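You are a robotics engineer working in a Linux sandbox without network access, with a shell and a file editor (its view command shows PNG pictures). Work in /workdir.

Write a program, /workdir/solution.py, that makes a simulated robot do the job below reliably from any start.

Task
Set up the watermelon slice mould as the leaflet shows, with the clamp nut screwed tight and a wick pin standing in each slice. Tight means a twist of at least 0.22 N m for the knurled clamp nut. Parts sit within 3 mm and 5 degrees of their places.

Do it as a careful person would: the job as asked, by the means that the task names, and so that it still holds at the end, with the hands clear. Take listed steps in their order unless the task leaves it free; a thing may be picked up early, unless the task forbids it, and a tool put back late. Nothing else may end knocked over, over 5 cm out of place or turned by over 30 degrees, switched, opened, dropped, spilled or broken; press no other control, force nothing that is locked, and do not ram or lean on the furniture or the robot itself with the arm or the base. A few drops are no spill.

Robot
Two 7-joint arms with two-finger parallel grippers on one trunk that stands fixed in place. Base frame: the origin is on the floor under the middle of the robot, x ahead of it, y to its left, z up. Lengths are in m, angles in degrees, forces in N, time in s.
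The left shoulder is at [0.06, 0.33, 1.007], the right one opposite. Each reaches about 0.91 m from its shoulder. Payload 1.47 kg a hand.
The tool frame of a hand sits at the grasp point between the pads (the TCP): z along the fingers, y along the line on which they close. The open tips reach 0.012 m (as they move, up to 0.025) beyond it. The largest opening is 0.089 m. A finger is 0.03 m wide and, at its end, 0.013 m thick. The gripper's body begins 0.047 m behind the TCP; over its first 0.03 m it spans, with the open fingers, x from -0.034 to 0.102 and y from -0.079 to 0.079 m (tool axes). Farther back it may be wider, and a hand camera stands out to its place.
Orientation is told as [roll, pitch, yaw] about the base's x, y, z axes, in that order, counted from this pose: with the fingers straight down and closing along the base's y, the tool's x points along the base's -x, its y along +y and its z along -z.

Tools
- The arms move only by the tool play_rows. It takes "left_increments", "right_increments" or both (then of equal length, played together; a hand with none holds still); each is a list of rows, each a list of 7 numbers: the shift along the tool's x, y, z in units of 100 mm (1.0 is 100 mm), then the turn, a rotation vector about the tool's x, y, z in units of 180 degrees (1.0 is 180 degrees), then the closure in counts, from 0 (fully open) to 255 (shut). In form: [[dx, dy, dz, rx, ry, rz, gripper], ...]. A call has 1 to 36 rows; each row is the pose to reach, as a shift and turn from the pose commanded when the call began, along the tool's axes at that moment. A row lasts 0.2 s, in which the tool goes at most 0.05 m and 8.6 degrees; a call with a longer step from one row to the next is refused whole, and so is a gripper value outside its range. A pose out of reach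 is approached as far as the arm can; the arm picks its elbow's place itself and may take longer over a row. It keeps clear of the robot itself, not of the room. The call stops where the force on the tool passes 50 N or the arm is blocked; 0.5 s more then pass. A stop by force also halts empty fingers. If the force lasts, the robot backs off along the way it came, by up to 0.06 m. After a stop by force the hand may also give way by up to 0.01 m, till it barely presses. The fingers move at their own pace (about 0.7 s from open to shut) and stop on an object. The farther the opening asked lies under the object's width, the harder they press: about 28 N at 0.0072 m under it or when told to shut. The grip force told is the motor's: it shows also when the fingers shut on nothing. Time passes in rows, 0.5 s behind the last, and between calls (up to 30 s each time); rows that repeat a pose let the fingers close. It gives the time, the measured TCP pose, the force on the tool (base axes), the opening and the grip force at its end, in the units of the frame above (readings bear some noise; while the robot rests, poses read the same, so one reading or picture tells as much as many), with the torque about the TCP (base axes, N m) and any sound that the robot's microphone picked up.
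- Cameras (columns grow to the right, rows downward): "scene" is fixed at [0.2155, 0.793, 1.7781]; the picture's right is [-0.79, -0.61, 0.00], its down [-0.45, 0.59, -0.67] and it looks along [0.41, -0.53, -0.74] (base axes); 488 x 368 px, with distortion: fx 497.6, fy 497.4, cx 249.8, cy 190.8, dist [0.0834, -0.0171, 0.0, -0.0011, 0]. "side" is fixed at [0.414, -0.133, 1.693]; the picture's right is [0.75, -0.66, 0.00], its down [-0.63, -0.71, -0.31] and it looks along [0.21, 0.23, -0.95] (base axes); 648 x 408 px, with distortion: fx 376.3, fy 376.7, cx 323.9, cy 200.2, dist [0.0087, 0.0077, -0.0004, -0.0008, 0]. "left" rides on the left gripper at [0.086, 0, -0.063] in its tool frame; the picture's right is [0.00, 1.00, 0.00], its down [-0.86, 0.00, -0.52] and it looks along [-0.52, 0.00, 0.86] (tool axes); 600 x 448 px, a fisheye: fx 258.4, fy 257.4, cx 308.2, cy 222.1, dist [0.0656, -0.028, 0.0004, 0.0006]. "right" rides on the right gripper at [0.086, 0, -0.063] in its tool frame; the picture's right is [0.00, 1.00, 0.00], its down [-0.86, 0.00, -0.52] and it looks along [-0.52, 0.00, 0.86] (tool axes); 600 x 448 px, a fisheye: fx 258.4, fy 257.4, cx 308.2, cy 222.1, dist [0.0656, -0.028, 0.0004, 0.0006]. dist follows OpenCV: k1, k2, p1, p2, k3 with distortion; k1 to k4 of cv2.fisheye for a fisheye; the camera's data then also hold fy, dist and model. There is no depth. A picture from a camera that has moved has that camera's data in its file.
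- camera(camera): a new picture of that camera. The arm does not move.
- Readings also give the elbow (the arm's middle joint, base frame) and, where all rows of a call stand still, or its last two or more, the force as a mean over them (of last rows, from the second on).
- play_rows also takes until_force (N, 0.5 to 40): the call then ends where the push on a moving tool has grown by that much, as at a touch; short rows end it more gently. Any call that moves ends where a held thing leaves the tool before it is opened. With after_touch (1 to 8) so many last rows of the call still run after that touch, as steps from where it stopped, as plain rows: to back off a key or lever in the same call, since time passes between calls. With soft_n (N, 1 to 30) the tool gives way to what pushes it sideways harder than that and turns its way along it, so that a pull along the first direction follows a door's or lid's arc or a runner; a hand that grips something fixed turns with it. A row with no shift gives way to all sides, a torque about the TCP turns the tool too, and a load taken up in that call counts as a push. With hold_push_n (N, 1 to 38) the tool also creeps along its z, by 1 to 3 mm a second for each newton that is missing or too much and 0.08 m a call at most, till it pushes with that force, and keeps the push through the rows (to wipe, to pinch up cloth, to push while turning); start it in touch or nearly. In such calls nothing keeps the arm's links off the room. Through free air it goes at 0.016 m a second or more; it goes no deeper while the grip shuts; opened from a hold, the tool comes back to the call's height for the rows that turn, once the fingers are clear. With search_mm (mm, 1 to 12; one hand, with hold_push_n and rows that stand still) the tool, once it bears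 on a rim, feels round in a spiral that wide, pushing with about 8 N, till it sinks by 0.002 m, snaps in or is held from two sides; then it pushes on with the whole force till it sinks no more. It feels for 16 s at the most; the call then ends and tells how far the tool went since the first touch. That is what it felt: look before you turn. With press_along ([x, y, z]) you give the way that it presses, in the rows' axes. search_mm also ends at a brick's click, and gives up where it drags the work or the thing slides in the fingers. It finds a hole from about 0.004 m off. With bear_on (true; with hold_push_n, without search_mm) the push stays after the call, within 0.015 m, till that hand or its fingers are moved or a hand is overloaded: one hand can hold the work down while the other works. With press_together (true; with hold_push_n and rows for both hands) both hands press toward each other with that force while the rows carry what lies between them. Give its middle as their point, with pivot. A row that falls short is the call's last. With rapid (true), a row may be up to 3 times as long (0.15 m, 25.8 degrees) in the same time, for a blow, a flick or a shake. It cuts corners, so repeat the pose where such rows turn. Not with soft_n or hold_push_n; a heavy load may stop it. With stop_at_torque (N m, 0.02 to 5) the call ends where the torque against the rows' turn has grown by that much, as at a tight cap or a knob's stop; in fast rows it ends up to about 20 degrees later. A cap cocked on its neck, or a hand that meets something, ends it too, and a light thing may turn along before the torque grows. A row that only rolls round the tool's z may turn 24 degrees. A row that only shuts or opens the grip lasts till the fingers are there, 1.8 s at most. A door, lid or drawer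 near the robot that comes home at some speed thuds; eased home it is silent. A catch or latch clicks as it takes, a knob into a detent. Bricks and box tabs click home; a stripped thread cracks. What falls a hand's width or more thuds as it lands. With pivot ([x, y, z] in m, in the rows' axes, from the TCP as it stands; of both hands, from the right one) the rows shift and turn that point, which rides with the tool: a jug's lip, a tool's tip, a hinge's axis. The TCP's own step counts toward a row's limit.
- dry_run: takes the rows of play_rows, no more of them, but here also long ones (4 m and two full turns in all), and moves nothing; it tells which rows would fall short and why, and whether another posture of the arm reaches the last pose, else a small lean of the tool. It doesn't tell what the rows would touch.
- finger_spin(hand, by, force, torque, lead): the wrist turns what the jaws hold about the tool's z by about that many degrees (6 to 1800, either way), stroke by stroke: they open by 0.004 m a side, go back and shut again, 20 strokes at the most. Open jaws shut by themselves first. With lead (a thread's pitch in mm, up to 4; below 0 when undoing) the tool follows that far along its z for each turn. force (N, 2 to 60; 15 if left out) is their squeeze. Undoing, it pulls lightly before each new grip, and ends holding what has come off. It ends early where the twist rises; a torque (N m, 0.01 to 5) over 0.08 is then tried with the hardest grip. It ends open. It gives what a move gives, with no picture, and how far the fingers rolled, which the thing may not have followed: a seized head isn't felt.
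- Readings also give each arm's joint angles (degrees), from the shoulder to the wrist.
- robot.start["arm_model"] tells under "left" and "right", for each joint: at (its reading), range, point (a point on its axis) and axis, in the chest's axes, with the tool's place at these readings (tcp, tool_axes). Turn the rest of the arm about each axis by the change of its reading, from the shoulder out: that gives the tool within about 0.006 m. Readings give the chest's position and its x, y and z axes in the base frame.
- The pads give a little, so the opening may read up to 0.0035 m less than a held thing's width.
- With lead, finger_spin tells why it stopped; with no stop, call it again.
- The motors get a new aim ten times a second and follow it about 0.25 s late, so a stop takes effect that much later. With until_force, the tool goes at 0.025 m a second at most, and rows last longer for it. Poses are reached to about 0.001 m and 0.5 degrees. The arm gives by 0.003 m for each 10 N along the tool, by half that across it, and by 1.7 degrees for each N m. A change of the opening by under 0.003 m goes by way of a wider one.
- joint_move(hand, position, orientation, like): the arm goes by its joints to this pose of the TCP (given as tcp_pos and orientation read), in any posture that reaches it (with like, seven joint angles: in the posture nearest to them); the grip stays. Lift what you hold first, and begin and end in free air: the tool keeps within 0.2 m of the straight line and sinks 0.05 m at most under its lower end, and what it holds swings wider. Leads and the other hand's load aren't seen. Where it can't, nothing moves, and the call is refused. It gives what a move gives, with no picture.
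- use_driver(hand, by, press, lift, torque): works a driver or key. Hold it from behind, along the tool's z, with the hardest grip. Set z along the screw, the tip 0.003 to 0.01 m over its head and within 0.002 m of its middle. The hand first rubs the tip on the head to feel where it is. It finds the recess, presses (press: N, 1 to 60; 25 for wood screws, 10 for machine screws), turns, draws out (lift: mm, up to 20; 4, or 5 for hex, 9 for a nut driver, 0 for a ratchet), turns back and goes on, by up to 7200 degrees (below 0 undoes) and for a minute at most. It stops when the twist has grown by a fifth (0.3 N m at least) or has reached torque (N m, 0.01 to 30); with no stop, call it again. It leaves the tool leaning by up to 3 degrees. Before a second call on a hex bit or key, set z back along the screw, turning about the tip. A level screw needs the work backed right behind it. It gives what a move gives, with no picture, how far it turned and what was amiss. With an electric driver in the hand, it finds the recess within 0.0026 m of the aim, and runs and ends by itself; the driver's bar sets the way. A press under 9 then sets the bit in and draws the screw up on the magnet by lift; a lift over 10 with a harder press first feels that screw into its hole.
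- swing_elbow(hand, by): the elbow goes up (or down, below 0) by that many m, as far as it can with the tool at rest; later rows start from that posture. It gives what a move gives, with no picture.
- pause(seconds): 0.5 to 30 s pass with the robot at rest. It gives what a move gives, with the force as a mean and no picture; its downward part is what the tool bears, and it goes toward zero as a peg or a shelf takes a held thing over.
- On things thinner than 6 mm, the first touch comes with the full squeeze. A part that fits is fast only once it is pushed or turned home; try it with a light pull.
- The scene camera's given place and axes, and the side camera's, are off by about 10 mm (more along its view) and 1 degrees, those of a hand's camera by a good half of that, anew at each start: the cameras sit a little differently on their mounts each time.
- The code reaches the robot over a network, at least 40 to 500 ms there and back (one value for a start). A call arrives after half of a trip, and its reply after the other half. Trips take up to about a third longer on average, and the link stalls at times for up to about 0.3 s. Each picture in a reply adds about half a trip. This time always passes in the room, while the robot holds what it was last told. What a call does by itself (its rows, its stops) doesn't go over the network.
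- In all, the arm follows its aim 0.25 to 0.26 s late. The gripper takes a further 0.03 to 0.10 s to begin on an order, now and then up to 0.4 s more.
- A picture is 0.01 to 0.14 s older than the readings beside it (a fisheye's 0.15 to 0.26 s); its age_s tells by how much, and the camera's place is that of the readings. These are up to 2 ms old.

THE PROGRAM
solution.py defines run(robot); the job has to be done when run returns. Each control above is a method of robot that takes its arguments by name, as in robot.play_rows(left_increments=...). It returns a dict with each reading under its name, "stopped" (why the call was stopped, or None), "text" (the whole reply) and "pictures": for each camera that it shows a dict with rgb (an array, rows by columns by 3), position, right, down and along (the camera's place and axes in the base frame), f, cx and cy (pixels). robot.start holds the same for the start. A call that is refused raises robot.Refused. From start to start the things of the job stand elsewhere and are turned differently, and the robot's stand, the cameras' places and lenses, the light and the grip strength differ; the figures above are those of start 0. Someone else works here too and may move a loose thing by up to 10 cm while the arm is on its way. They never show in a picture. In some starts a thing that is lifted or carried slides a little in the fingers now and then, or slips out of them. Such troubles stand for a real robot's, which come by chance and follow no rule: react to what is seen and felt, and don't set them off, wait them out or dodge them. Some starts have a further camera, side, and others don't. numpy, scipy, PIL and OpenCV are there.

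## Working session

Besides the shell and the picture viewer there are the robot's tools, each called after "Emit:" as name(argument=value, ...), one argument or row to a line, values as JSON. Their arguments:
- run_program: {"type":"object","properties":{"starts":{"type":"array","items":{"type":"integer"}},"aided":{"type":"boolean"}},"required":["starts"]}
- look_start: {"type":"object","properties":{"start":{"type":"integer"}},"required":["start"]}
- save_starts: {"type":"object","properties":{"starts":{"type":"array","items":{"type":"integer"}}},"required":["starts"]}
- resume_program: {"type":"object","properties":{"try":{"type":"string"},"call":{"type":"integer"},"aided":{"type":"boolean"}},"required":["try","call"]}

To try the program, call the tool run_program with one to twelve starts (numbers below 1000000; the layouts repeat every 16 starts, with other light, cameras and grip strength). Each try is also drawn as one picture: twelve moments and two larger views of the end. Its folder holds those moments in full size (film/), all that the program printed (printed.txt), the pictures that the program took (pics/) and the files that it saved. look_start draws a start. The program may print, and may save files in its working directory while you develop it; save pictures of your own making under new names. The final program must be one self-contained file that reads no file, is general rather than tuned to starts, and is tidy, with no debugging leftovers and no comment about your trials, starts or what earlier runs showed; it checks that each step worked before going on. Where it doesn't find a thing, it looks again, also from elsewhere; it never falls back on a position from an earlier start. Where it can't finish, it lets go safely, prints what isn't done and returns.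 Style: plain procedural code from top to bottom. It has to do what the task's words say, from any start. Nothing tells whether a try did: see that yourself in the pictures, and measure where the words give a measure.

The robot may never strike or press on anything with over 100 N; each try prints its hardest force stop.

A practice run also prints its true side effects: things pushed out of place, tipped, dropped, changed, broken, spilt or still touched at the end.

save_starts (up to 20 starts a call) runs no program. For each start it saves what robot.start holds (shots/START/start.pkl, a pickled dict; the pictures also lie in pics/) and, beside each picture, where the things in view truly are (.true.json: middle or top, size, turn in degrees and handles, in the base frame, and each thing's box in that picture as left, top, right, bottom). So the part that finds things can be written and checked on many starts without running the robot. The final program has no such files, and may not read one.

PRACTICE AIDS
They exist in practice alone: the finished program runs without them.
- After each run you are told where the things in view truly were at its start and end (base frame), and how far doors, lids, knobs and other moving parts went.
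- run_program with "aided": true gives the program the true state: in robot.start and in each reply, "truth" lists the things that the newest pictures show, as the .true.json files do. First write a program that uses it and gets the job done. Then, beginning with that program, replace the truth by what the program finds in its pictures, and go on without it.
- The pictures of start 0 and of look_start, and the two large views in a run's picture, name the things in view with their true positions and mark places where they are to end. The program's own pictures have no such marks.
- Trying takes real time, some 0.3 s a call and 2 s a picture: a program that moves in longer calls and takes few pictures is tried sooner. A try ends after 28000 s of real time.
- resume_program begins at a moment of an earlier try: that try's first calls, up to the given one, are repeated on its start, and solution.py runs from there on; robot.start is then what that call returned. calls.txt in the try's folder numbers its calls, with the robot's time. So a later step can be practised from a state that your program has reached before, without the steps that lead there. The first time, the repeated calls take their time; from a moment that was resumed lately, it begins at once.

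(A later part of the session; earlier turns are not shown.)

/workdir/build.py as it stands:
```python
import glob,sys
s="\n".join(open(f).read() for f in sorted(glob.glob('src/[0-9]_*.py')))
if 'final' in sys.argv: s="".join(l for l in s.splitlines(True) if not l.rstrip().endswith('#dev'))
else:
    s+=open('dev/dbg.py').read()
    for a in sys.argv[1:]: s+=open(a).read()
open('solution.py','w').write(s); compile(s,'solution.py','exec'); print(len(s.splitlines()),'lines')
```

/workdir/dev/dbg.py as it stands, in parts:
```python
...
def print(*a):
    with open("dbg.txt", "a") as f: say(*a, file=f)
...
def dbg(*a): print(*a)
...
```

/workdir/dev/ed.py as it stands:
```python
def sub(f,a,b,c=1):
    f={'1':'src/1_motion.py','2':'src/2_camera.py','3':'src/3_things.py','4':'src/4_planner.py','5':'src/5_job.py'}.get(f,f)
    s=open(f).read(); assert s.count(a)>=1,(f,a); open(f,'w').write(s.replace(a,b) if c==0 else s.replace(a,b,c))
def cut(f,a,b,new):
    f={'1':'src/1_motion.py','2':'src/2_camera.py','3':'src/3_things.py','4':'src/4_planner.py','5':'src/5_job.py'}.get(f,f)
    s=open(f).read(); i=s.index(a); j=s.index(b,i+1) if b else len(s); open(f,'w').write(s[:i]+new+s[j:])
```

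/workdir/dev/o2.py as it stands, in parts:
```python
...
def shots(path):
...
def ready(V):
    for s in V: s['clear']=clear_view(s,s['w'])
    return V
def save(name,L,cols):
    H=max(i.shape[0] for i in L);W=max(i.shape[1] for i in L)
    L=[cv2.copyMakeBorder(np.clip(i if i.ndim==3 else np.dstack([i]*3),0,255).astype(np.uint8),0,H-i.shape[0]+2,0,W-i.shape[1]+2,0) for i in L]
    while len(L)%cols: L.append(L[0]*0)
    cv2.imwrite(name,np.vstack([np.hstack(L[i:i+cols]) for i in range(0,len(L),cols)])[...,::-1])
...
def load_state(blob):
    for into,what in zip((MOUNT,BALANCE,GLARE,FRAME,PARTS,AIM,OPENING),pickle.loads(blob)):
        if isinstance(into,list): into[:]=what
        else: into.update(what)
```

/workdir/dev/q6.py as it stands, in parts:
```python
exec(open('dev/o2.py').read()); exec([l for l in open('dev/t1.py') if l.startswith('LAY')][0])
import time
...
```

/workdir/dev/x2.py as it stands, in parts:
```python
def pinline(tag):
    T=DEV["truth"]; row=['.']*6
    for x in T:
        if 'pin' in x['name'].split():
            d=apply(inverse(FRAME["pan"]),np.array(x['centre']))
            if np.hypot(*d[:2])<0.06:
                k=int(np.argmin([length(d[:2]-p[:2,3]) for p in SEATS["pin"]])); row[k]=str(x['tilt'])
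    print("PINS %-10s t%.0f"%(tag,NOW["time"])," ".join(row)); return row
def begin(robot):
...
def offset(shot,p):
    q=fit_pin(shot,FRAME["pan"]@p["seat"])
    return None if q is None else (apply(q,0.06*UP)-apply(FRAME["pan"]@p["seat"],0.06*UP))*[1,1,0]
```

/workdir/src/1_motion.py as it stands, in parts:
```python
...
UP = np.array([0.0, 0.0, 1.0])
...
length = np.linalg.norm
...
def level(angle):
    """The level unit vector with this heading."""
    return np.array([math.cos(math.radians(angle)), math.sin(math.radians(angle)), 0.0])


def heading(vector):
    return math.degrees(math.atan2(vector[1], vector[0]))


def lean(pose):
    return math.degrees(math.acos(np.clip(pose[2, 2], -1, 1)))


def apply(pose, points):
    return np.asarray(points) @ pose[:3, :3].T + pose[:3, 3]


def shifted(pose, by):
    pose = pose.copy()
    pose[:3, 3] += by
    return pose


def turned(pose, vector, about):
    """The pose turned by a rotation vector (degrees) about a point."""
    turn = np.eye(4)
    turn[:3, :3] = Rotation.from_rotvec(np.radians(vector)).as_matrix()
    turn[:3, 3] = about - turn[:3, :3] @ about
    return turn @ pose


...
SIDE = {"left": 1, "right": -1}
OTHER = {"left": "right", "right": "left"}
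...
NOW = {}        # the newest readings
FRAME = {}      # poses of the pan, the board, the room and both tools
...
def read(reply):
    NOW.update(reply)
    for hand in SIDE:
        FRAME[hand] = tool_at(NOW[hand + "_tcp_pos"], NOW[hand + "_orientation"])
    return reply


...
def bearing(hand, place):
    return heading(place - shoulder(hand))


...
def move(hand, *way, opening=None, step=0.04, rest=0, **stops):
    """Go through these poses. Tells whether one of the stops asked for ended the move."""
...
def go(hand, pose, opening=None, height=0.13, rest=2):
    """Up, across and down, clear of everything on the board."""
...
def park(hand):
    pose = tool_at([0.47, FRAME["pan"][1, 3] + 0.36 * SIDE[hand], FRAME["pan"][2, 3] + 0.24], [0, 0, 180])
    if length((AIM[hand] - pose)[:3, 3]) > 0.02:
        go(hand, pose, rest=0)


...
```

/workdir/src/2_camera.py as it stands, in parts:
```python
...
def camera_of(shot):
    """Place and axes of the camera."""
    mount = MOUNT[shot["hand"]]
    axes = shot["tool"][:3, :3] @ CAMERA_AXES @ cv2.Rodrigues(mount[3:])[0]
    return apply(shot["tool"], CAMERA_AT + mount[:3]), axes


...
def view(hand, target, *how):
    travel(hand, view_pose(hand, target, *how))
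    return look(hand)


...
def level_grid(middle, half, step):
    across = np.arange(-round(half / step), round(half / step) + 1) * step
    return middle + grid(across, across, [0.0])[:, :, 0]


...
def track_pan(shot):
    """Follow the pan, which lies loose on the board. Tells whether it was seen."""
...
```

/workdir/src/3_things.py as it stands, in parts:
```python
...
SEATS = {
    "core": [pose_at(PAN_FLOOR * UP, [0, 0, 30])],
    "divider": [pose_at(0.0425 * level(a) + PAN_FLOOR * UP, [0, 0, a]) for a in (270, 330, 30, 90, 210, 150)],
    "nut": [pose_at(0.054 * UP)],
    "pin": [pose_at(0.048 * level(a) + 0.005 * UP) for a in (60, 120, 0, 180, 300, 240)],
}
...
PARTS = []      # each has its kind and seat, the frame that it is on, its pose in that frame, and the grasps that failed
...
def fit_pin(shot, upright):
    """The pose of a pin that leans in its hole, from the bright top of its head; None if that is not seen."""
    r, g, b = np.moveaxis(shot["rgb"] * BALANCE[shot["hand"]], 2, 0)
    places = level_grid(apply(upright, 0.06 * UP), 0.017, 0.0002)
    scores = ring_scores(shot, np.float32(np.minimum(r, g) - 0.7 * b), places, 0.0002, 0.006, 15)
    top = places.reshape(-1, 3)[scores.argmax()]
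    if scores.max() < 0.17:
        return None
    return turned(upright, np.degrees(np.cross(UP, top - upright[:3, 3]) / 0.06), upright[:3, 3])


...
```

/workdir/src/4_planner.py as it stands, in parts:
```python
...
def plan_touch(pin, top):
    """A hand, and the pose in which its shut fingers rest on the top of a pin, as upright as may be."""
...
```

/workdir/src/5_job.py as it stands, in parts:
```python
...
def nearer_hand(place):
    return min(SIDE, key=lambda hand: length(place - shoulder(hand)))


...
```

```bash
cd /workdir && python3 - <<'E'
import glob,numpy as np
R=np.array([[float(v) for v in l.split()[1:]] for f in sorted(glob.glob('runs/022_*/dbg.txt')) for l in open(f) if l.startswith('NUDGE') and ' . ' not in l])
for lo,hi in((0,1),(1,6),(6,30)):
    S=R[(R[:,10]>=lo)&(R[:,10]<hi)]; print('tilt',lo,hi,len(S),''.join(str(int(x)) for x in sorted(S[:,5])))
F=R[R[:,5]>=6]; print('fail u,v',' '.join('%.0f,%.0f'%tuple(x) for x in F[np.argsort(F[:,8]),8:10]))
G=R[R[:,5]<=4]; print('ok u-over',np.percentile(G[:,8]-G[:,1],[10,50,90]),'v',np.percentile(G[:,9],[10,50,90]))
for a in range(-180,180,45):
    S=R[(R[:,7]>=a)&(R[:,7]<a+45)]; print('dir',a,''.join(str(int(x)) for x in sorted(S[:,5])))
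E
for k in 314 319; do grep NUDGE runs/022_start$k/dbg.txt | cut -c7- | head -22 | paste - -; done
```

```text
tilt 0 1 104 11112222222222222222222223333333333333334444444444445566666666666666666777777888888888888888888888888888
tilt 1 6 6 223348
tilt 6 30 6 125666
fail u,v -6,1 -6,1 -6,3 -6,-2 -5,-2 -5,0 -5,-1 -5,1 -5,-5 -5,0 -5,-3 -5,-0 -5,-1 -5,4 -5,-3 -5,2 -5,2 -4,-5 -4,5 -4,5 -4,-5 -4,-2 -4,-4 -3,5 -3,-6 -3,-4 -3,-4 -3,-4 -3,4 -3,4 -3,-6 -3,-6 -2,6 -2,4 -2,-5 -2,-7 -2,-6 -2,4 -2,6 -1,-5 -1,6 -1,6 -1,-5 -1,-6 1,6 2,-6 3,-4 3,6 3,6 3,6 4,5 4,-4 4,5 7,0
ok u-over [-1.48 -0.3   0.6 ] v [-2.72  0.3   2.32]
dir -180 22222223444456666667888888
dir -135 2223445
dir -90 2
dir -45 2223334
dir 0 3333348
dir 45 222223478888
dir 90 122333444566677778888
dir 135 1111222333466666666668888888888888
0 1.7 3.2 4 6 6 5.8 -176 -4.7 2.1 0	1 2.3 3.2 1 6 2 5.8 -117 1.3 0.9 0
3 2.3 2.0 1 7 8 5.8 158 -5.7 2.9 0	3 2.3 2.0 4 8 7 6.4 131 -4.9 -3.2 0
3 2.3 2.0 1 7 8 5.8 164 -2.5 5.9 0	3 1.7 3.2 4 8 7 6.4 97 -2.1 -5.4 0
3 2.3 2.0 1 7 8 5.8 166 -4.3 4.7 0	3 1.7 3.2 4 8 8 6.3 118 -5.6 -2.0 0
3 2.3 3.2 1 8 8 5.9 138 2.2 -6.3 0	3 1.7 2.0 4 8 4 6.7 -113 1.9 2.7 0
0 1.7 3.2 2 6 6 5.2 157 -5.1 0.3 0	4 1.7 3.2 2 6 1 5.2 157 1.0 -0.4 0
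2 1.7 2.0 2 6 6 5.4 -158 -3.3 -4.0 0	0 2.3 2.0 1 6 2 5.4 153 1.5 1.4 0
2 2.3 2.0 4 6 5 5.6 -107 4.0 1.8 0	3 2.3 3.2 4 8 7 6.7 120 -4.8 -3.0 0
3 1.7 3.2 4 7 8 5.6 153 -5.4 -1.7 0	3 1.7 3.2 4 8 8 5.7 170 -4.8 4.0 0
3 2.3 2.0 2 8 4 6.2 130 1.2 -3.6 0	5 2.3 3.2 1 6 2 5.4 -90 2.2 0.6 0
2 2.3 2.0 4 6 3 5.5 98 3.0 -0.0 0	
0 2.3 2.0 4 7 4 6.8 -156 2.2 2.5 0	2 2.3 2.0 1 6 3 5.2 32 2.5 -1.3 0
4 1.7 3.2 1 6 6 4.9 -159 -3.0 4.4 0	4 1.7 2.0 2 6 6 5.3 146 -5.3 0.3 0
4 2.3 3.2 4 6 6 5.3 143 -1.4 -5.1 0	3 1.7 3.2 2 6 2 6.2 -2 1.8 0.5 0
0 2.3 2.0 2 8 3 6.3 72 1.8 -2.3 0	4 2.3 2.0 4 6 2 5.1 -141 1.1 2.0 0
1 1.7 3.2 4 6 3 4.5 103 -0.2 -2.8 0	2 1.7 2.0 2 4 6 3.6 -177 -3.0 4.2 0
2 2.3 2.0 2 6 2 5.1 129 0.9 -1.7 0	0 2.3 2.0 1 4 8 3.4 -163 3.7 5.1 0
0 1.7 3.2 2 8 8 6.3 72 -2.8 -6.0 0	0 2.3 2.0 1 8 8 6.6 136 -6.3 0.8 0
0 2.3 2.0 2 8 4 6.4 129 -0.7 -4.1 0	0 2.3 3.2 1 4 8 4.1 -151 4.2 4.7 0
0 2.3 3.2 2 8 7 6.3 77 -0.6 -6.5 0	0 2.3 3.2 1 7 8 6.5 162 -3.4 5.2 0
0 1.7 2.0 1 8 8 6.2 105 -4.5 -4.6 0	0 2.3 2.0 4 8 8 6.4 150 -6.5 1.3 0
0 1.7 3.2 4 8 8 6.6 139 -5.1 -5.0 0	
```

```bash
cd /workdir && cat > dev/q8.py <<'E'
exec(open('dev/o2.py').read())
D=[]
for f in sorted(glob.glob('runs/022_*/log.pkl')):
    V=shots(f); n=int(open(f.replace('log.pkl','dbg.txt')).read().count('OFFS'))
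    for s in ready(V[-n:]):
        load_state(s['state']); track_pan(s)
        for k,seat in enumerate(SEATS['pin']):
            up=FRAME['pan']@seat; q=fit_pin(s,up); T=[t for t in s['truth'] if 'pin' in t['name'].split() and length(np.array(t['centre'])-up[:3,3]-0.03*UP)<0.007]
            if q is None or not T: continue
            top=apply(q,0.06*UP); cam=camera_of(s)[0]-top
            D.append([int(f[14:17]),k,*((top-up[:3,3])[:2]*1000),*((T[0]['centre']-up[:3,3])[:2]*1000),T[0]['tilt'],*(cam[:2]/cam[2])])
D=np.array(D); np.save('v/D.npy',D)
E
python3 dev/q8.py; cat > dev/q9.py <<'E'
import numpy as np
np.set_printoptions(precision=2,suppress=True)
D=np.load('v/D.npy'); D=D[np.unique(D[:,[0,1,4,5,6]].round(0),axis=0,return_index=True)[1]]
A=np.c_[np.r_[D[:,2],D[:,3]]]; k=np.linalg.lstsq(A,np.r_[D[:,4],D[:,5]],rcond=None)[0][0]; print('slope',k,len(D))
E=D[:,2:4]-D[:,4:6]/k
for p in range(6): S=D[:,1]==p; print('pin',p,S.sum(),E[S].mean(0),E[S].std(0),'cam',D[S,7:9].mean(0))
for r in np.unique(D[:,0]): S=D[:,0]==r; print(r,E[S].mean(0))
from scipy.optimize import least_squares
for p in range(6):
    S=D[(D[:,1]==p)&(D[:,6]>=2)]
    x=least_squares(lambda x:np.hypot(S[:,2]-x[0],S[:,3]-x[1])-x[2]-x[3]*np.minimum(S[:,6],7.6),[0,0,0.4,0.8],loss='soft_l1',f_scale=0.3); print(p,x.x,x.fun.std())
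E
python3 dev/q9.py
```

```text
slope 0.4969867611993271 320
pin 0 70 [-0.11 -0.41] [0.77 0.8 ] cam [-0.   -0.37]
pin 1 52 [ 0.44 -0.37] [0.77 0.65] cam [ 0.34 -0.36]
pin 2 44 [-0.08 -0.37] [0.81 0.71] cam [-0.18 -0.06]
pin 3 48 [ 0.82 -0.13] [1.49 0.7 ] cam [ 0.5  -0.06]
pin 4 50 [-0.11  0.19] [0.69 0.79] cam [-0.01  0.24]
pin 5 56 [0.06 0.04] [0.74 0.63] cam [0.34 0.24]
313.0 [ 0.28 -0.49]
314.0 [ 0.06 -0.1 ]
315.0 [0.13 0.02]
316.0 [ 0.09 -0.5 ]
317.0 [ 1.29 -0.37]
318.0 [ 0.14 -0.18]
319.0 [-0.19 -0.23]
320.0 [ 0.23 -0.07]
0 [ 0.01 -0.41  0.32  0.87] 0.26912430514221775
1 [ 0.39 -0.43  0.43  0.81] 0.27925354402018826
2 [ 0.08 -0.09  0.48  0.79] 0.2486464064919227
3 [ 0.57 -0.12  0.19  0.85] 0.4086950529800638
4 [ 0.26 -0.08  0.37  0.83] 0.21738631991902324
5 [0.34 0.15 0.41 0.82] 0.317754123161037
```

```bash
cd /workdir && python3 - <<'E'
exec(open('dev/ed.py').read())
sub('3','places = level_grid(apply(upright, 0.06 * UP), 0.017, 0.0002)','places = level_grid(apply(upright, 0.059 * UP), 0.017, 0.0002)')
E
cat > dev/x3.py <<'E'

def run0(robot):
    pins=begin(robot); rng=np.random.default_rng(int(abs(NOW["left_elbow"][0])*1e4))
    hand=nearer_hand(FRAME["pan"][:3,3]); last=None
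    for rnd in range(75):
        shot=view(hand,apply(FRAME["pan"],0.065*UP),0,0,0.15); track_pan(shot)
        offs=[offset(shot,p) for p in pins]; H=np.array([length(o) if o is not None else np.nan for o in offs])
        print("OFFS",*(H*1000).round(1),"|",*pinline("look"))
        if last:
            o2=offs[k]; u=-off/length(off)
            print("NUDGE",*last,"%.1f %.1f"%((o2@u*1000,o2@np.cross(UP,u)*1000) if o2 is not None else (99,99)),"%.0f"%(180-lean(tool)),arc,slow,hold)
            print("CREEP",rows+hold+2*arc+slow,*["%.1f>%.1f"%(a*1000,b*1000) for j,(a,b) in enumerate(zip(H0,H)) if j!=k])
        H0=H; k=int(np.nanargmax(H)); p=pins[k]; off=offs[k]
        i=[q is p for q in PARTS].index(True)-8; before=pinline("before")[i]
        over,depth,rows,arc,slow,hold=rng.choice([2.2,2.9]),rng.choice([1.8,3.0]),rng.choice([2,3]),rng.choice([0,1]),rng.choice([0,1]),rng.choice([1,2])
        top=apply(FRAME["pan"]@p["seat"],0.06*UP)+off; u=-off/length(off); v=np.cross(UP,u)
        spoil=np.nanmax(H)<0.0036
        if spoil: print("DONE",rnd); over=6.0; arc=0
        hand,tool=plan_touch(p,top)
        if rng.random()<0.5 and lean(tool)>179: tool=shifted(turned(tool,-8*level(bearing(hand,top)+90),top),0.0008*UP)
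        park(OTHER[hand]); go(hand,shifted(tool,0.006*UP),0,height=0.115,rest=1)
        low=shifted(tool,-depth/1000*UP); r=over/1000; end=r*u-off
        path=[end*s for s in np.linspace(0,1,rows+1)[1:]]
        if arc: path=[(r*(0.4*u+0.92*v)-off)*s for s in np.linspace(0,1,rows+1)[1:]]+[r*(1.1*u)-off,r*(0.5*u-0.9*v)-off]; end=path[-1]
        move(hand,*[shifted(tool,z*UP) for z in (0.004,0.002,0.001)]+[low]*2+[shifted(low,w) for w in path]+[shifted(low,end)]*hold+[shifted(tool,end+z*UP) for z in ((-depth/2000,0.0005) if slow else ())+(0.003,0.008)])
        last=None if spoil else (i,over,depth,rows,before,pinline("nudge%d"%i)[i],"%.1f %.0f"%(length(off)*1000,heading(off)))
    for h in SIDE: park(h)
E
python3 build.py dev/x2.py dev/x3.py
```

```text
1371 lines
```

Emit:
run_program(
  starts=[321,323,325,330,333,336],
  aided=true,
)

```text
start 321: the program ran to its end; ended at 935 s after 438 calls; force stops 0; side effects: none; picture: runs/023_start321/film.png
truly, at the start (base frame, m): grooved mould core middle [0.64, 0.418, 0.746], turned -90.0 degrees; mould divider middle [0.655, 0.335, 0.763], turned 0.0 degrees; mould divider middle [0.655, 0.299, 0.763], turned 0.0 degrees; mould divider middle [0.655, 0.263, 0.763], turned 0.0 degrees; mould divider middle [0.655, 0.227, 0.763], turned 0.0 degrees; mould divider middle [0.655, 0.191, 0.763], turned 0.0 degrees; mould divider middle [0.655, 0.155, 0.763], turned 0.0 degrees; wick pin middle [0.584, -0.131, 0.769], turned 0.0 degrees; wick pin middle [0.586, -0.186, 0.769], turned 0.0 degrees; wick pin middle [0.585, -0.239, 0.769], turned 0.0 degrees; wick pin middle [0.645, -0.129, 0.769], turned 0.0 degrees; wick pin middle [0.645, -0.184, 0.769], turned 0.0 degrees; wick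 pin middle [0.644, -0.24, 0.769], turned 0.0 degrees; knurled clamp nut middle [0.539, -0.13, 0.758], turned -13.0 degrees; slice mould pan middle [0.635, 0.03, 0.768], turned -90.0 degrees
truly, at the end (base frame, m): grooved mould core middle [0.64, 0.418, 0.746], turned -90.0 degrees; mould divider middle [0.655, 0.335, 0.763], turned 0.0 degrees; mould divider middle [0.655, 0.299, 0.763], turned 0.0 degrees; mould divider middle [0.655, 0.263, 0.763], turned 0.0 degrees; mould divider middle [0.655, 0.227, 0.763], turned 0.0 degrees; mould divider middle [0.655, 0.191, 0.763], turned 0.0 degrees; mould divider middle [0.655, 0.155, 0.763], turned 0.0 degrees; wick pin middle [0.611, 0.073, 0.774], turned 57.0 degrees; wick pin middle [0.587, 0.032, 0.774], turned -14.0 degrees; wick pin middle [0.611, -0.013, 0.774], turned 45.0 degrees; wick pin middle [0.66, 0.073, 0.774], turned 16.0 degrees; wick pin middle [0.683, 0.029, 0.774], turned 12.0 degrees; wick pin middle [0.658, -0.01, 0.774], turned -33.0 degrees; knurled clamp nut middle [0.539, -0.13, 0.758], turned -13.0 degrees

start 323: the program ran to its end; ended at 875 s after 430 calls; force stops 0; side effects: none; picture: runs/023_start323/film.png
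truly, at the start (base frame, m): grooved mould core middle [0.551, 0.327, 0.755], turned 95.0 degrees; mould divider middle [0.655, 0.385, 0.763], turned 0.0 degrees; mould divider middle [0.655, 0.349, 0.763], turned 0.0 degrees; mould divider middle [0.655, 0.313, 0.763], turned 0.0 degrees; mould divider middle [0.655, 0.277, 0.763], turned 0.0 degrees; mould divider middle [0.655, 0.241, 0.763], turned 0.0 degrees; mould divider middle [0.655, 0.205, 0.763], turned 0.0 degrees; wick pin middle [0.584, -0.081, 0.769], turned 0.0 degrees; wick pin middle [0.586, -0.136, 0.769], turned 0.0 degrees; wick pin middle [0.585, -0.189, 0.769], turned 0.0 degrees; wick pin middle [0.645, -0.079, 0.769], turned 0.0 degrees; wick pin middle [0.645, -0.134, 0.769], turned 0.0 degrees; wick pin middle [0.644, -0.19, 0.769], turned 0.0 degrees; knurled clamp nut middle [0.808, 0.281, 0.758], turned -6.0 degrees; slice mould pan middle [0.635, 0.08, 0.768], turned -90.0 degrees; mould board middle [0.685, 0.08, 0.743], turned -90.0 degrees
truly, at the end (base frame, m): grooved mould core middle [0.551, 0.327, 0.755], turned 95.0 degrees; mould divider middle [0.655, 0.385, 0.763], turned 0.0 degrees; mould divider middle [0.655, 0.349, 0.763], turned 0.0 degrees; mould divider middle [0.655, 0.313, 0.763], turned 0.0 degrees; mould divider middle [0.655, 0.277, 0.763], turned 0.0 degrees; mould divider middle [0.655, 0.241, 0.763], turned 0.0 degrees; mould divider middle [0.655, 0.205, 0.763], turned 0.0 degrees; wick pin middle [0.609, 0.119, 0.774], turned 45.0 degrees; wick pin middle [0.588, 0.081, 0.774], turned 45.0 degrees; wick pin middle [0.612, 0.04, 0.774], turned 45.0 degrees; wick pin middle [0.66, 0.121, 0.774], turned 45.0 degrees; wick pin middle [0.684, 0.079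, 0.774], turned 13.0 degrees; wick pin middle [0.658, 0.038, 0.774], turned -33.0 degrees; knurled clamp nut middle [0.808, 0.281, 0.758], turned -6.0 degrees

start 325: the program ran to its end; ended at 840 s after 438 calls; force stops 0; side effects: none; picture: runs/023_start325/film.png
truly, at the start (base frame, m): grooved mould core middle [0.798, 0.27, 0.755], turned 30.0 degrees; mould divider middle [0.655, 0.335, 0.763], turned 0.0 degrees; mould divider middle [0.655, 0.299, 0.763], turned 0.0 degrees; mould divider middle [0.655, 0.263, 0.763], turned 0.0 degrees; mould divider middle [0.655, 0.227, 0.763], turned 0.0 degrees; mould divider middle [0.655, 0.191, 0.763], turned 0.0 degrees; mould divider middle [0.655, 0.155, 0.763], turned 0.0 degrees; wick pin middle [0.584, -0.131, 0.769], turned 0.0 degrees; wick pin middle [0.586, -0.186, 0.769], turned 0.0 degrees; wick pin middle [0.585, -0.239, 0.769], turned 0.0 degrees; wick pin middle [0.645, -0.129, 0.769], turned 0.0 degrees; wick pin middle [0.645, -0.184, 0.769], turned 0.0 degrees; wick pin middle [0.644, -0.24, 0.769], turned 0.0 degrees; knurled clamp nut middle [0.561, 0.151, 0.758], turned 170.0 degrees; slice mould pan middle [0.635, 0.03, 0.768], turned -90.0 degrees; mould board middle [0.685, 0.03, 0.743], turned -90.0 degrees
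truly, at the end (base frame, m): grooved mould core middle [0.798, 0.27, 0.755], turned 30.0 degrees; mould divider middle [0.655, 0.335, 0.763], turned 0.0 degrees; mould divider middle [0.655, 0.299, 0.763], turned 0.0 degrees; mould divider middle [0.655, 0.263, 0.763], turned 0.0 degrees; mould divider middle [0.655, 0.227, 0.763], turned 0.0 degrees; mould divider middle [0.655, 0.191, 0.763], turned 0.0 degrees; mould divider middle [0.655, 0.155, 0.763], turned 0.0 degrees; wick pin middle [0.609, 0.071, 0.774], turned 59.0 degrees; wick pin middle [0.587, 0.031, 0.774], turned -14.0 degrees; wick pin middle [0.613, -0.012, 0.774], turned 45.0 degrees; wick pin middle [0.661, 0.071, 0.774], turned 13.0 degrees; wick pin middle [0.682, 0.032, 0.774], turned 13.0 degrees; wick pin middle [0.66, -0.011, 0.774], turned -31.0 degrees; knurled clamp nut middle [0.561, 0.151, 0.758], turned 170.0 degrees

start 330: the program ran to its end; ended at 1130 s after 453 calls; force stops 0; side effects: none; picture: runs/023_start330/film.png
truly, at the start (base frame, m): grooved mould core middle [0.753, -0.024, 0.755], turned 86.0 degrees; mould divider middle [0.655, 0.235, 0.763], turned 0.0 degrees; mould divider middle [0.655, 0.199, 0.763], turned 0.0 degrees; mould divider middle [0.655, 0.163, 0.763], turned 0.0 degrees; mould divider middle [0.655, 0.127, 0.763], turned 0.0 degrees; mould divider middle [0.655, 0.091, 0.763], turned 0.0 degrees; mould divider middle [0.655, 0.055, 0.763], turned 0.0 degrees; wick pin middle [0.584, -0.231, 0.769], turned 0.0 degrees; wick pin middle [0.586, -0.286, 0.769], turned 0.0 degrees; wick pin middle [0.585, -0.339, 0.769], turned 0.0 degrees; wick pin middle [0.645, -0.229, 0.769], turned 0.0 degrees; wick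 pin middle [0.645, -0.284, 0.769], turned 0.0 degrees; wick pin middle [0.644, -0.34, 0.769], turned 0.0 degrees; knurled clamp nut middle [0.54, -0.319, 0.758], turned 151.0 degrees; slice mould pan middle [0.635, -0.07, 0.768], turned -90.0 degrees; mould board middle [0.685, -0.07, 0.743], turned -90.0 degrees
truly, at the end (base frame, m): grooved mould core middle [0.753, -0.024, 0.755], turned 86.0 degrees; mould divider middle [0.655, 0.235, 0.763], turned 0.0 degrees; mould divider middle [0.655, 0.199, 0.763], turned 0.0 degrees; mould divider middle [0.655, 0.163, 0.763], turned 0.0 degrees; mould divider middle [0.655, 0.127, 0.763], turned 0.0 degrees; mould divider middle [0.655, 0.091, 0.763], turned 0.0 degrees; mould divider middle [0.655, 0.055, 0.763], turned 0.0 degrees; wick pin middle [0.61, -0.03, 0.774], turned 56.0 degrees; wick pin middle [0.586, -0.069, 0.774], turned 0.0 degrees; wick pin middle [0.61, -0.111, 0.774], turned 58.0 degrees; wick pin middle [0.659, -0.029, 0.774], turned 12.0 degrees; wick pin middle [0.683, -0.071, 0.774], turned 29.0 degrees; wick pin middle [0.657, -0.112, 0.774], turned -14.0 degrees; knurled clamp nut middle [0.54, -0.319, 0.758], turned 151.0 degrees

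start 333: the program ran to its end; ended at 816 s after 427 calls; force stops 0; side effects: none; picture: runs/023_start333/film.png
truly, at the start (base frame, m): grooved mould core middle [0.578, 0.256, 0.755], turned 106.0 degrees; mould divider middle [0.655, 0.435, 0.763], turned 0.0 degrees; mould divider middle [0.655, 0.399, 0.763], turned 0.0 degrees; mould divider middle [0.655, 0.363, 0.763], turned 0.0 degrees; mould divider middle [0.655, 0.327, 0.763], turned 0.0 degrees; mould divider middle [0.655, 0.291, 0.763], turned 0.0 degrees; mould divider middle [0.655, 0.255, 0.763], turned 0.0 degrees; wick pin middle [0.584, -0.031, 0.769], turned 0.0 degrees; wick pin middle [0.586, -0.086, 0.769], turned 0.0 degrees; wick pin middle [0.585, -0.139, 0.769], turned 0.0 degrees; wick pin middle [0.645, -0.029, 0.769], turned 0.0 degrees; wick pin middle [0.645, -0.084, 0.769], turned 0.0 degrees; wick pin middle [0.644, -0.14, 0.769], turned 0.0 degrees; knurled clamp nut middle [0.784, -0.084, 0.758], turned -10.0 degrees; slice mould pan middle [0.635, 0.13, 0.768], turned -90.0 degrees; mould board middle [0.685, 0.13, 0.743], turned -90.0 degrees
truly, at the end (base frame, m): grooved mould core middle [0.578, 0.256, 0.755], turned 106.0 degrees; mould divider middle [0.655, 0.435, 0.763], turned 0.0 degrees; mould divider middle [0.655, 0.399, 0.763], turned 0.0 degrees; mould divider middle [0.655, 0.363, 0.763], turned 0.0 degrees; mould divider middle [0.655, 0.327, 0.763], turned 0.0 degrees; mould divider middle [0.655, 0.291, 0.763], turned 0.0 degrees; mould divider middle [0.655, 0.255, 0.763], turned 0.0 degrees; wick pin middle [0.612, 0.171, 0.774], turned -32.0 degrees; wick pin middle [0.587, 0.128, 0.774], turned 45.0 degrees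; wick pin middle [0.613, 0.089, 0.774], turned 45.0 degrees; wick pin middle [0.66, 0.17, 0.774], turned 45.0 degrees; wick pin middle [0.682, 0.129, 0.774], turned 13.0 degrees; wick pin middle [0.658, 0.088, 0.774], turned 30.0 degrees; knurled clamp nut middle [0.784, -0.084, 0.758], turned -10.0 degrees

start 336: the program ran to its end; ended at 925 s after 418 calls; force stops 0; side effects: none; picture: runs/023_start336/film.png
truly, at the start (base frame, m): grooved mould core middle [0.609, 0.356, 0.755], turned 53.0 degrees; mould divider middle [0.705, 0.385, 0.763], turned 0.0 degrees; mould divider middle [0.705, 0.349, 0.763], turned 0.0 degrees; mould divider middle [0.705, 0.313, 0.763], turned 0.0 degrees; mould divider middle [0.705, 0.277, 0.763], turned 0.0 degrees; mould divider middle [0.705, 0.241, 0.763], turned 0.0 degrees; mould divider middle [0.705, 0.205, 0.763], turned 0.0 degrees; wick pin middle [0.634, -0.081, 0.769], turned 0.0 degrees; wick pin middle [0.636, -0.136, 0.769], turned 0.0 degrees; wick pin middle [0.635, -0.189, 0.769], turned 0.0 degrees; wick pin middle [0.695, -0.079, 0.769], turned 0.0 degrees; wick pin middle [0.695, -0.134, 0.769], turned 0.0 degrees; wick pin middle [0.694, -0.19, 0.769], turned 0.0 degrees; knurled clamp nut middle [0.842, -0.103, 0.758], turned 138.0 degrees; slice mould pan middle [0.685, 0.08, 0.768], turned -90.0 degrees
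truly, at the end (base frame, m): grooved mould core middle [0.609, 0.356, 0.755], turned 53.0 degrees; mould divider middle [0.705, 0.385, 0.763], turned 0.0 degrees; mould divider middle [0.705, 0.349, 0.763], turned 0.0 degrees; mould divider middle [0.705, 0.313, 0.763], turned 0.0 degrees; mould divider middle [0.705, 0.277, 0.763], turned 0.0 degrees; mould divider middle [0.705, 0.241, 0.763], turned 0.0 degrees; mould divider middle [0.705, 0.205, 0.763], turned 0.0 degrees; wick pin middle [0.66, 0.124, 0.774], turned -31.0 degrees; wick pin middle [0.636, 0.078, 0.774], turned -16.0 degrees; wick pin middle [0.659, 0.038, 0.774], turned 45.0 degrees; wick pin middle [0.71, 0.121, 0.774], turned 45.0 degrees; wick pin middle [0.732, 0.079, 0.774], turned 13.0 degrees; wick pin middle [0.708, 0.04, 0.774], turned -34.0 degrees; knurled clamp nut middle [0.842, -0.103, 0.758], turned 138.0 degrees
```

```bash
cd /workdir && wc -l src/* dev/*.py && cat src/1_motion.py
```

```text
   269 src/1_motion.py
   238 src/2_camera.py
   286 src/3_things.py
   145 src/4_planner.py
   310 src/5_job.py
    31 dev/base0.py
    53 dev/base1.py
     7 dev/c1.py
    41 dev/c2.py
    40 dev/c3.py
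    20 dev/c4.py
    18 dev/c5.py
    17 dev/c6.py
    61 dev/dbg.py
    31 dev/e1.py
    37 dev/e10.py
    16 dev/e11.py
    27 dev/e2.py
    22 dev/e3.py
    28 dev/e4.py
    20 dev/e5.py
    24 dev/e6.py
    33 dev/e7.py
    15 dev/e8.py
    31 dev/e9.py
     6 dev/ed.py
   163 dev/j1.py
    67 dev/m1.py
     3 dev/mkres.py
    17 dev/o1.py
    43 dev/o2.py
    31 dev/off.py
    59 dev/p1.py
    21 dev/q1.py
    11 dev/q2.py
    27 dev/q3.py
    11 dev/q4.py
    27 dev/q5.py
    14 dev/q6.py
     6 dev/q7.py
    12 dev/q8.py
    11 dev/q9.py
     1 dev/res.py
    22 dev/t1.py
    18 dev/t2.py
    15 dev/up.py
    91 dev/v1.py
    17 dev/x1.py
    31 dev/x2.py
    27 dev/x3.py
  2571 total
"""Set up the watermelon slice mould: core, six dividers, clamp nut, six wick pins.

The hand cameras are calibrated on the rim of the pan. Each part is found by fitting
its outline, taken with a grasp that keeps the hand clear of everything else, and
felt into its place. A part that is moved, slides or falls is found and taken again.

Lengths are in m, angles in degrees. A pose is a 4 x 4 matrix; that of a part has its
origin in the middle of the part's foot, with z pointing to its top.
"""
import functools
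import itertools
import math

import cv2
import numpy as np
from scipy import ndimage
from scipy.optimize import least_squares, minimize
from scipy.spatial.transform import Rotation


class Setback(Exception):
    """A step has not worked."""


# ---------------------------------------------------------------- poses

UP = np.array([0.0, 0.0, 1.0])
FINGERS_DOWN = np.diag([-1.0, 1.0, -1.0, 1.0])
inverse = np.linalg.inv
length = np.linalg.norm


def pose_at(place=(0, 0, 0), angles=(0, 0, 0)):
    pose = np.eye(4)
    pose[:3, :3] = Rotation.from_euler("xyz", angles, degrees=True).as_matrix()
    pose[:3, 3] = place
    return pose


def tool_at(place, angles):
    return pose_at(place, angles) @ FINGERS_DOWN


def level(angle):
    """The level unit vector with this heading."""
    return np.array([math.cos(math.radians(angle)), math.sin(math.radians(angle)), 0.0])


def heading(vector):
    return math.degrees(math.atan2(vector[1], vector[0]))


def lean(pose):
    return math.degrees(math.acos(np.clip(pose[2, 2], -1, 1)))


def apply(pose, points):
    return np.asarray(points) @ pose[:3, :3].T + pose[:3, 3]


def shifted(pose, by):
    pose = pose.copy()
    pose[:3, 3] += by
    return pose


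def turned(pose, vector, about):
    """The pose turned by a rotation vector (degrees) about a point."""
    turn = np.eye(4)
    turn[:3, :3] = Rotation.from_rotvec(np.radians(vector)).as_matrix()
    turn[:3, 3] = about - turn[:3, :3] @ about
    return turn @ pose


def grid(*axes):
    return np.stack(np.meshgrid(*axes, indexing="ij"), -1)


def box(x, y, z, step=1.0):
    """Points on the faces of a box; its corners alone if no step is given."""
    points = grid(*[np.linspace(a, b, max(2, round((b - a) / step) + 1)) for a, b in (x, y, z)])
    on_face = np.ones(points.shape[:3], bool)
    on_face[1:-1, 1:-1, 1:-1] = False
    return points[on_face]


def cylinder(radius, low, high):
    return np.array([radius * level(a) + z * UP for z in (low, high) for a in range(0, 360, 15)])


# ---------------------------------------------------------------- the arms

SIDE = {"left": 1, "right": -1}
OTHER = {"left": "right", "right": "left"}
WIDEST = 0.0887
ROBOT = {}      # the link to the robot
NOW = {}        # the newest readings
FRAME = {}      # poses of the pan, the board, the room and both tools
AIM = {}        # the commanded pose of each tool
OPENING = {}    # the commanded opening of each gripper
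ADRIFT = set()  # hands whose commanded pose is known only roughly, after a stop


def read(reply):
    NOW.update(reply)
    for hand in SIDE:
        FRAME[hand] = tool_at(NOW[hand + "_tcp_pos"], NOW[hand + "_orientation"])
    return reply


def call(control, **arguments):
    robot = ROBOT["link"]
    try:
        return read(getattr(robot, control)(**arguments))
    except robot.Refused as refusal:
        raise Setback(f"{control} was refused: {refusal}") from None


def shoulder(hand):
    return np.array([0.06, 0.33 * SIDE[hand], 1.007])


def bearing(hand, place):
    return heading(place - shoulder(hand))


def angles_of(hand, pose):
    """Roll, pitch and yaw of a tool, the yaw counted from the end stop of the wrist."""
    start = bearing(hand, pose[:3, 3])
    roll = heading([-pose[2, 2], pose[2, 1]])
    pitch = heading([math.hypot(pose[0, 0], pose[1, 0]), pose[2, 0]])
    return np.array([roll, pitch, start + (heading(-pose[:, 0]) - start) % 360])


def arm_posture(hand, poses):
    """With the elbow up: the span from shoulder to wrist (straight at 0.649 m) and the three angles of the wrist."""
    def unit(vectors):
        return vectors / length(vectors, axis=-1, keepdims=True)

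    def dot(a, b):
        return (a * b).sum(-1, keepdims=True)

    x, y, z, place = np.moveaxis(poses[..., :3, :], -1, 0)
    flange = place - 0.2468 * z - shoulder(hand)
    crank = -unit(flange * [1, 1, 0])
    for _ in range(3):
        wrist = flange + 0.076 * crank
        span, out = length(wrist, axis=-1, keepdims=True), unit(wrist * [1, 1, 0])
        slope = np.arcsin(wrist[..., 2:] / span) - np.arccos(np.minimum(1, (0.0347 + span ** 2) / (0.7024 * span)))
        forearm = np.cos(slope - 0.2225) * out + np.sin(slope - 0.2225) * UP
        crank = unit(dot(forearm, z) * z - forearm)
    sideways = np.cross(UP, out)
    angles = (np.arctan2(dot(z, sideways), dot(z, np.cross(sideways, forearm))), np.arccos(dot(forearm, z)),
              np.arctan2(dot(crank, y), -dot(crank, x)))
    return span[..., 0], *(np.degrees(angle[..., 0]) for angle in angles)


def stretch(hand, pose):
    return arm_posture(hand, pose)[0]


def within_reach(hand, pose, about, limit):
    """The pose, leaning out about a point as far as the reach of the arm demands."""
    while stretch(hand, pose) > limit and pose[2, 2] < -0.5:
        pose = turned(pose, -0.5 * level(bearing(hand, about) + 90), about)
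    return pose


def steps_between(hand, start, end, step):
    a, b = angles_of(hand, start), angles_of(hand, end)
    way = end[:3, 3] - start[:3, 3]
    count = max(1, math.ceil(max(length(way) / step, np.abs(b - a).sum() / 8.4) - 1e-6))
    poses = []
    for share in np.arange(1, count) / count:
        pose = tool_at(start[:3, 3] + share * way, a + share * (b - a))
        too_far = max(0, stretch(hand, pose) - 0.647)
        poses.append(shifted(pose, -too_far * level(bearing(hand, pose[:3, 3]))))
    return poses + [end]


def row_to(hand, pose):
    change = inverse(AIM[hand]) @ pose
    turn = Rotation.from_matrix(change[:3, :3]).as_rotvec() / math.pi
    return [float(v) for v in (*change[:3, 3] * 10, *turn, 255 * (1 - OPENING[hand] / WIDEST))]


def lose_aim():
    for hand in SIDE:
        AIM[hand] = FRAME[hand]
        ADRIFT.add(hand)


def move(hand, *way, opening=None, step=0.04, rest=0, **stops):
    """Go through these poses. Tells whether one of the stops asked for ended the move."""
    if opening is not None:
        OPENING[hand] = opening
    poses = [AIM[hand]]
    for pose in way:
        poses += steps_between(hand, poses[-1], pose, step)
    poses = poses[1 if way else 0:] + poses[-1:] * rest
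    while poses:
        rows = [row_to(hand, pose) for pose in poses[:36]]
        rows = list(itertools.takewhile(lambda row: length(row[3:6]) < 0.94, rows))
        reply = call("play_rows", **{hand + "_increments": rows}, **stops)
        end, poses = poses[len(rows) - 1], poses[len(rows):]
        if reply["stopped"] and "on the row" in reply["stopped"]:
            line = end[:3, 3] - AIM[hand][:3, 3]
            share = (FRAME[hand] - AIM[hand])[:3, 3] @ line / max(line @ line, 1e-12)
            AIM[hand] = shifted(AIM[hand], share * line)
            return True
        if reply["stopped"] or length((FRAME[hand] - end)[:3, 3]) > 0.02:
            lose_aim()
            if stops and "asked" in (reply["stopped"] or ""):
                return True
            raise Setback(reply["stopped"] or f"the {hand} hand fell short")
        AIM[hand] = end
    return False


def swing(hand, pose):
    """Go by the joints, into the posture with the elbow up. This also makes the aim exact."""
    roll, pitch, yaw = (float(a) for a in angles_of(hand, pose))
    toward = bearing(hand, pose[:3, 3])
    _, twist, bend, spin = (float(value) for value in arm_posture(hand, pose))
    posture = [-SIDE[hand] * toward, 35, 0, 85, -SIDE[hand] * twist, bend, -SIDE[hand] * spin]
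    reply = call("joint_move", hand=hand, position=pose[:3, 3].tolist(),
                 orientation=[roll, pitch, (yaw + 180) % 360 - 180], like=posture)
    if reply["stopped"]:
        lose_aim()
        raise Setback(reply["stopped"])
    AIM[hand] = pose
    ADRIFT.discard(hand)


def raised(pose, height):
    """The pose lifted, if need be, to this height over the board."""
    return shifted(pose, max(0, FRAME["pan"][2, 3] + height - pose[2, 3]) * UP)


def lift_elbow(hand):
    """Bring back an elbow that has drifted sideways, toward the wall or the other arm."""
    sideways = level(bearing(hand, apply(FRAME[hand], -0.2468 * UP)) + 90)
    if abs((NOW[hand + "_elbow"] - shoulder(hand)) @ sideways) > 0.05 or abs(NOW[hand + "_joint angles"][2]) > 35:
        call("swing_elbow", hand=hand, by=0.2)
        dbg("  elbow", NOW[hand + "_joint angles"], ((FRAME[hand] - AIM[hand])[:3, 3] * 1000).round(1))  #dev


def go(hand, pose, opening=None, height=0.13, rest=2):
    """Up, across and down, clear of everything on the board."""
    way = [raised(AIM[hand], height), raised(pose, height), pose]
    if hand in ADRIFT or opening is not None and way[0][2, 3] > AIM[hand][2, 3]:
        move(hand, way.pop(0))
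    lift_elbow(hand)
    if hand in ADRIFT:
        swing(hand, AIM[hand])
    move(hand, *way, opening=opening, rest=rest)


def park(hand):
    pose = tool_at([0.47, FRAME["pan"][1, 3] + 0.36 * SIDE[hand], FRAME["pan"][2, 3] + 0.24], [0, 0, 180])
    if length((AIM[hand] - pose)[:3, 3]) > 0.02:
        go(hand, pose, rest=0)


def travel(hand, pose, opening=None):
    park(OTHER[hand])
    go(hand, pose, opening)
```

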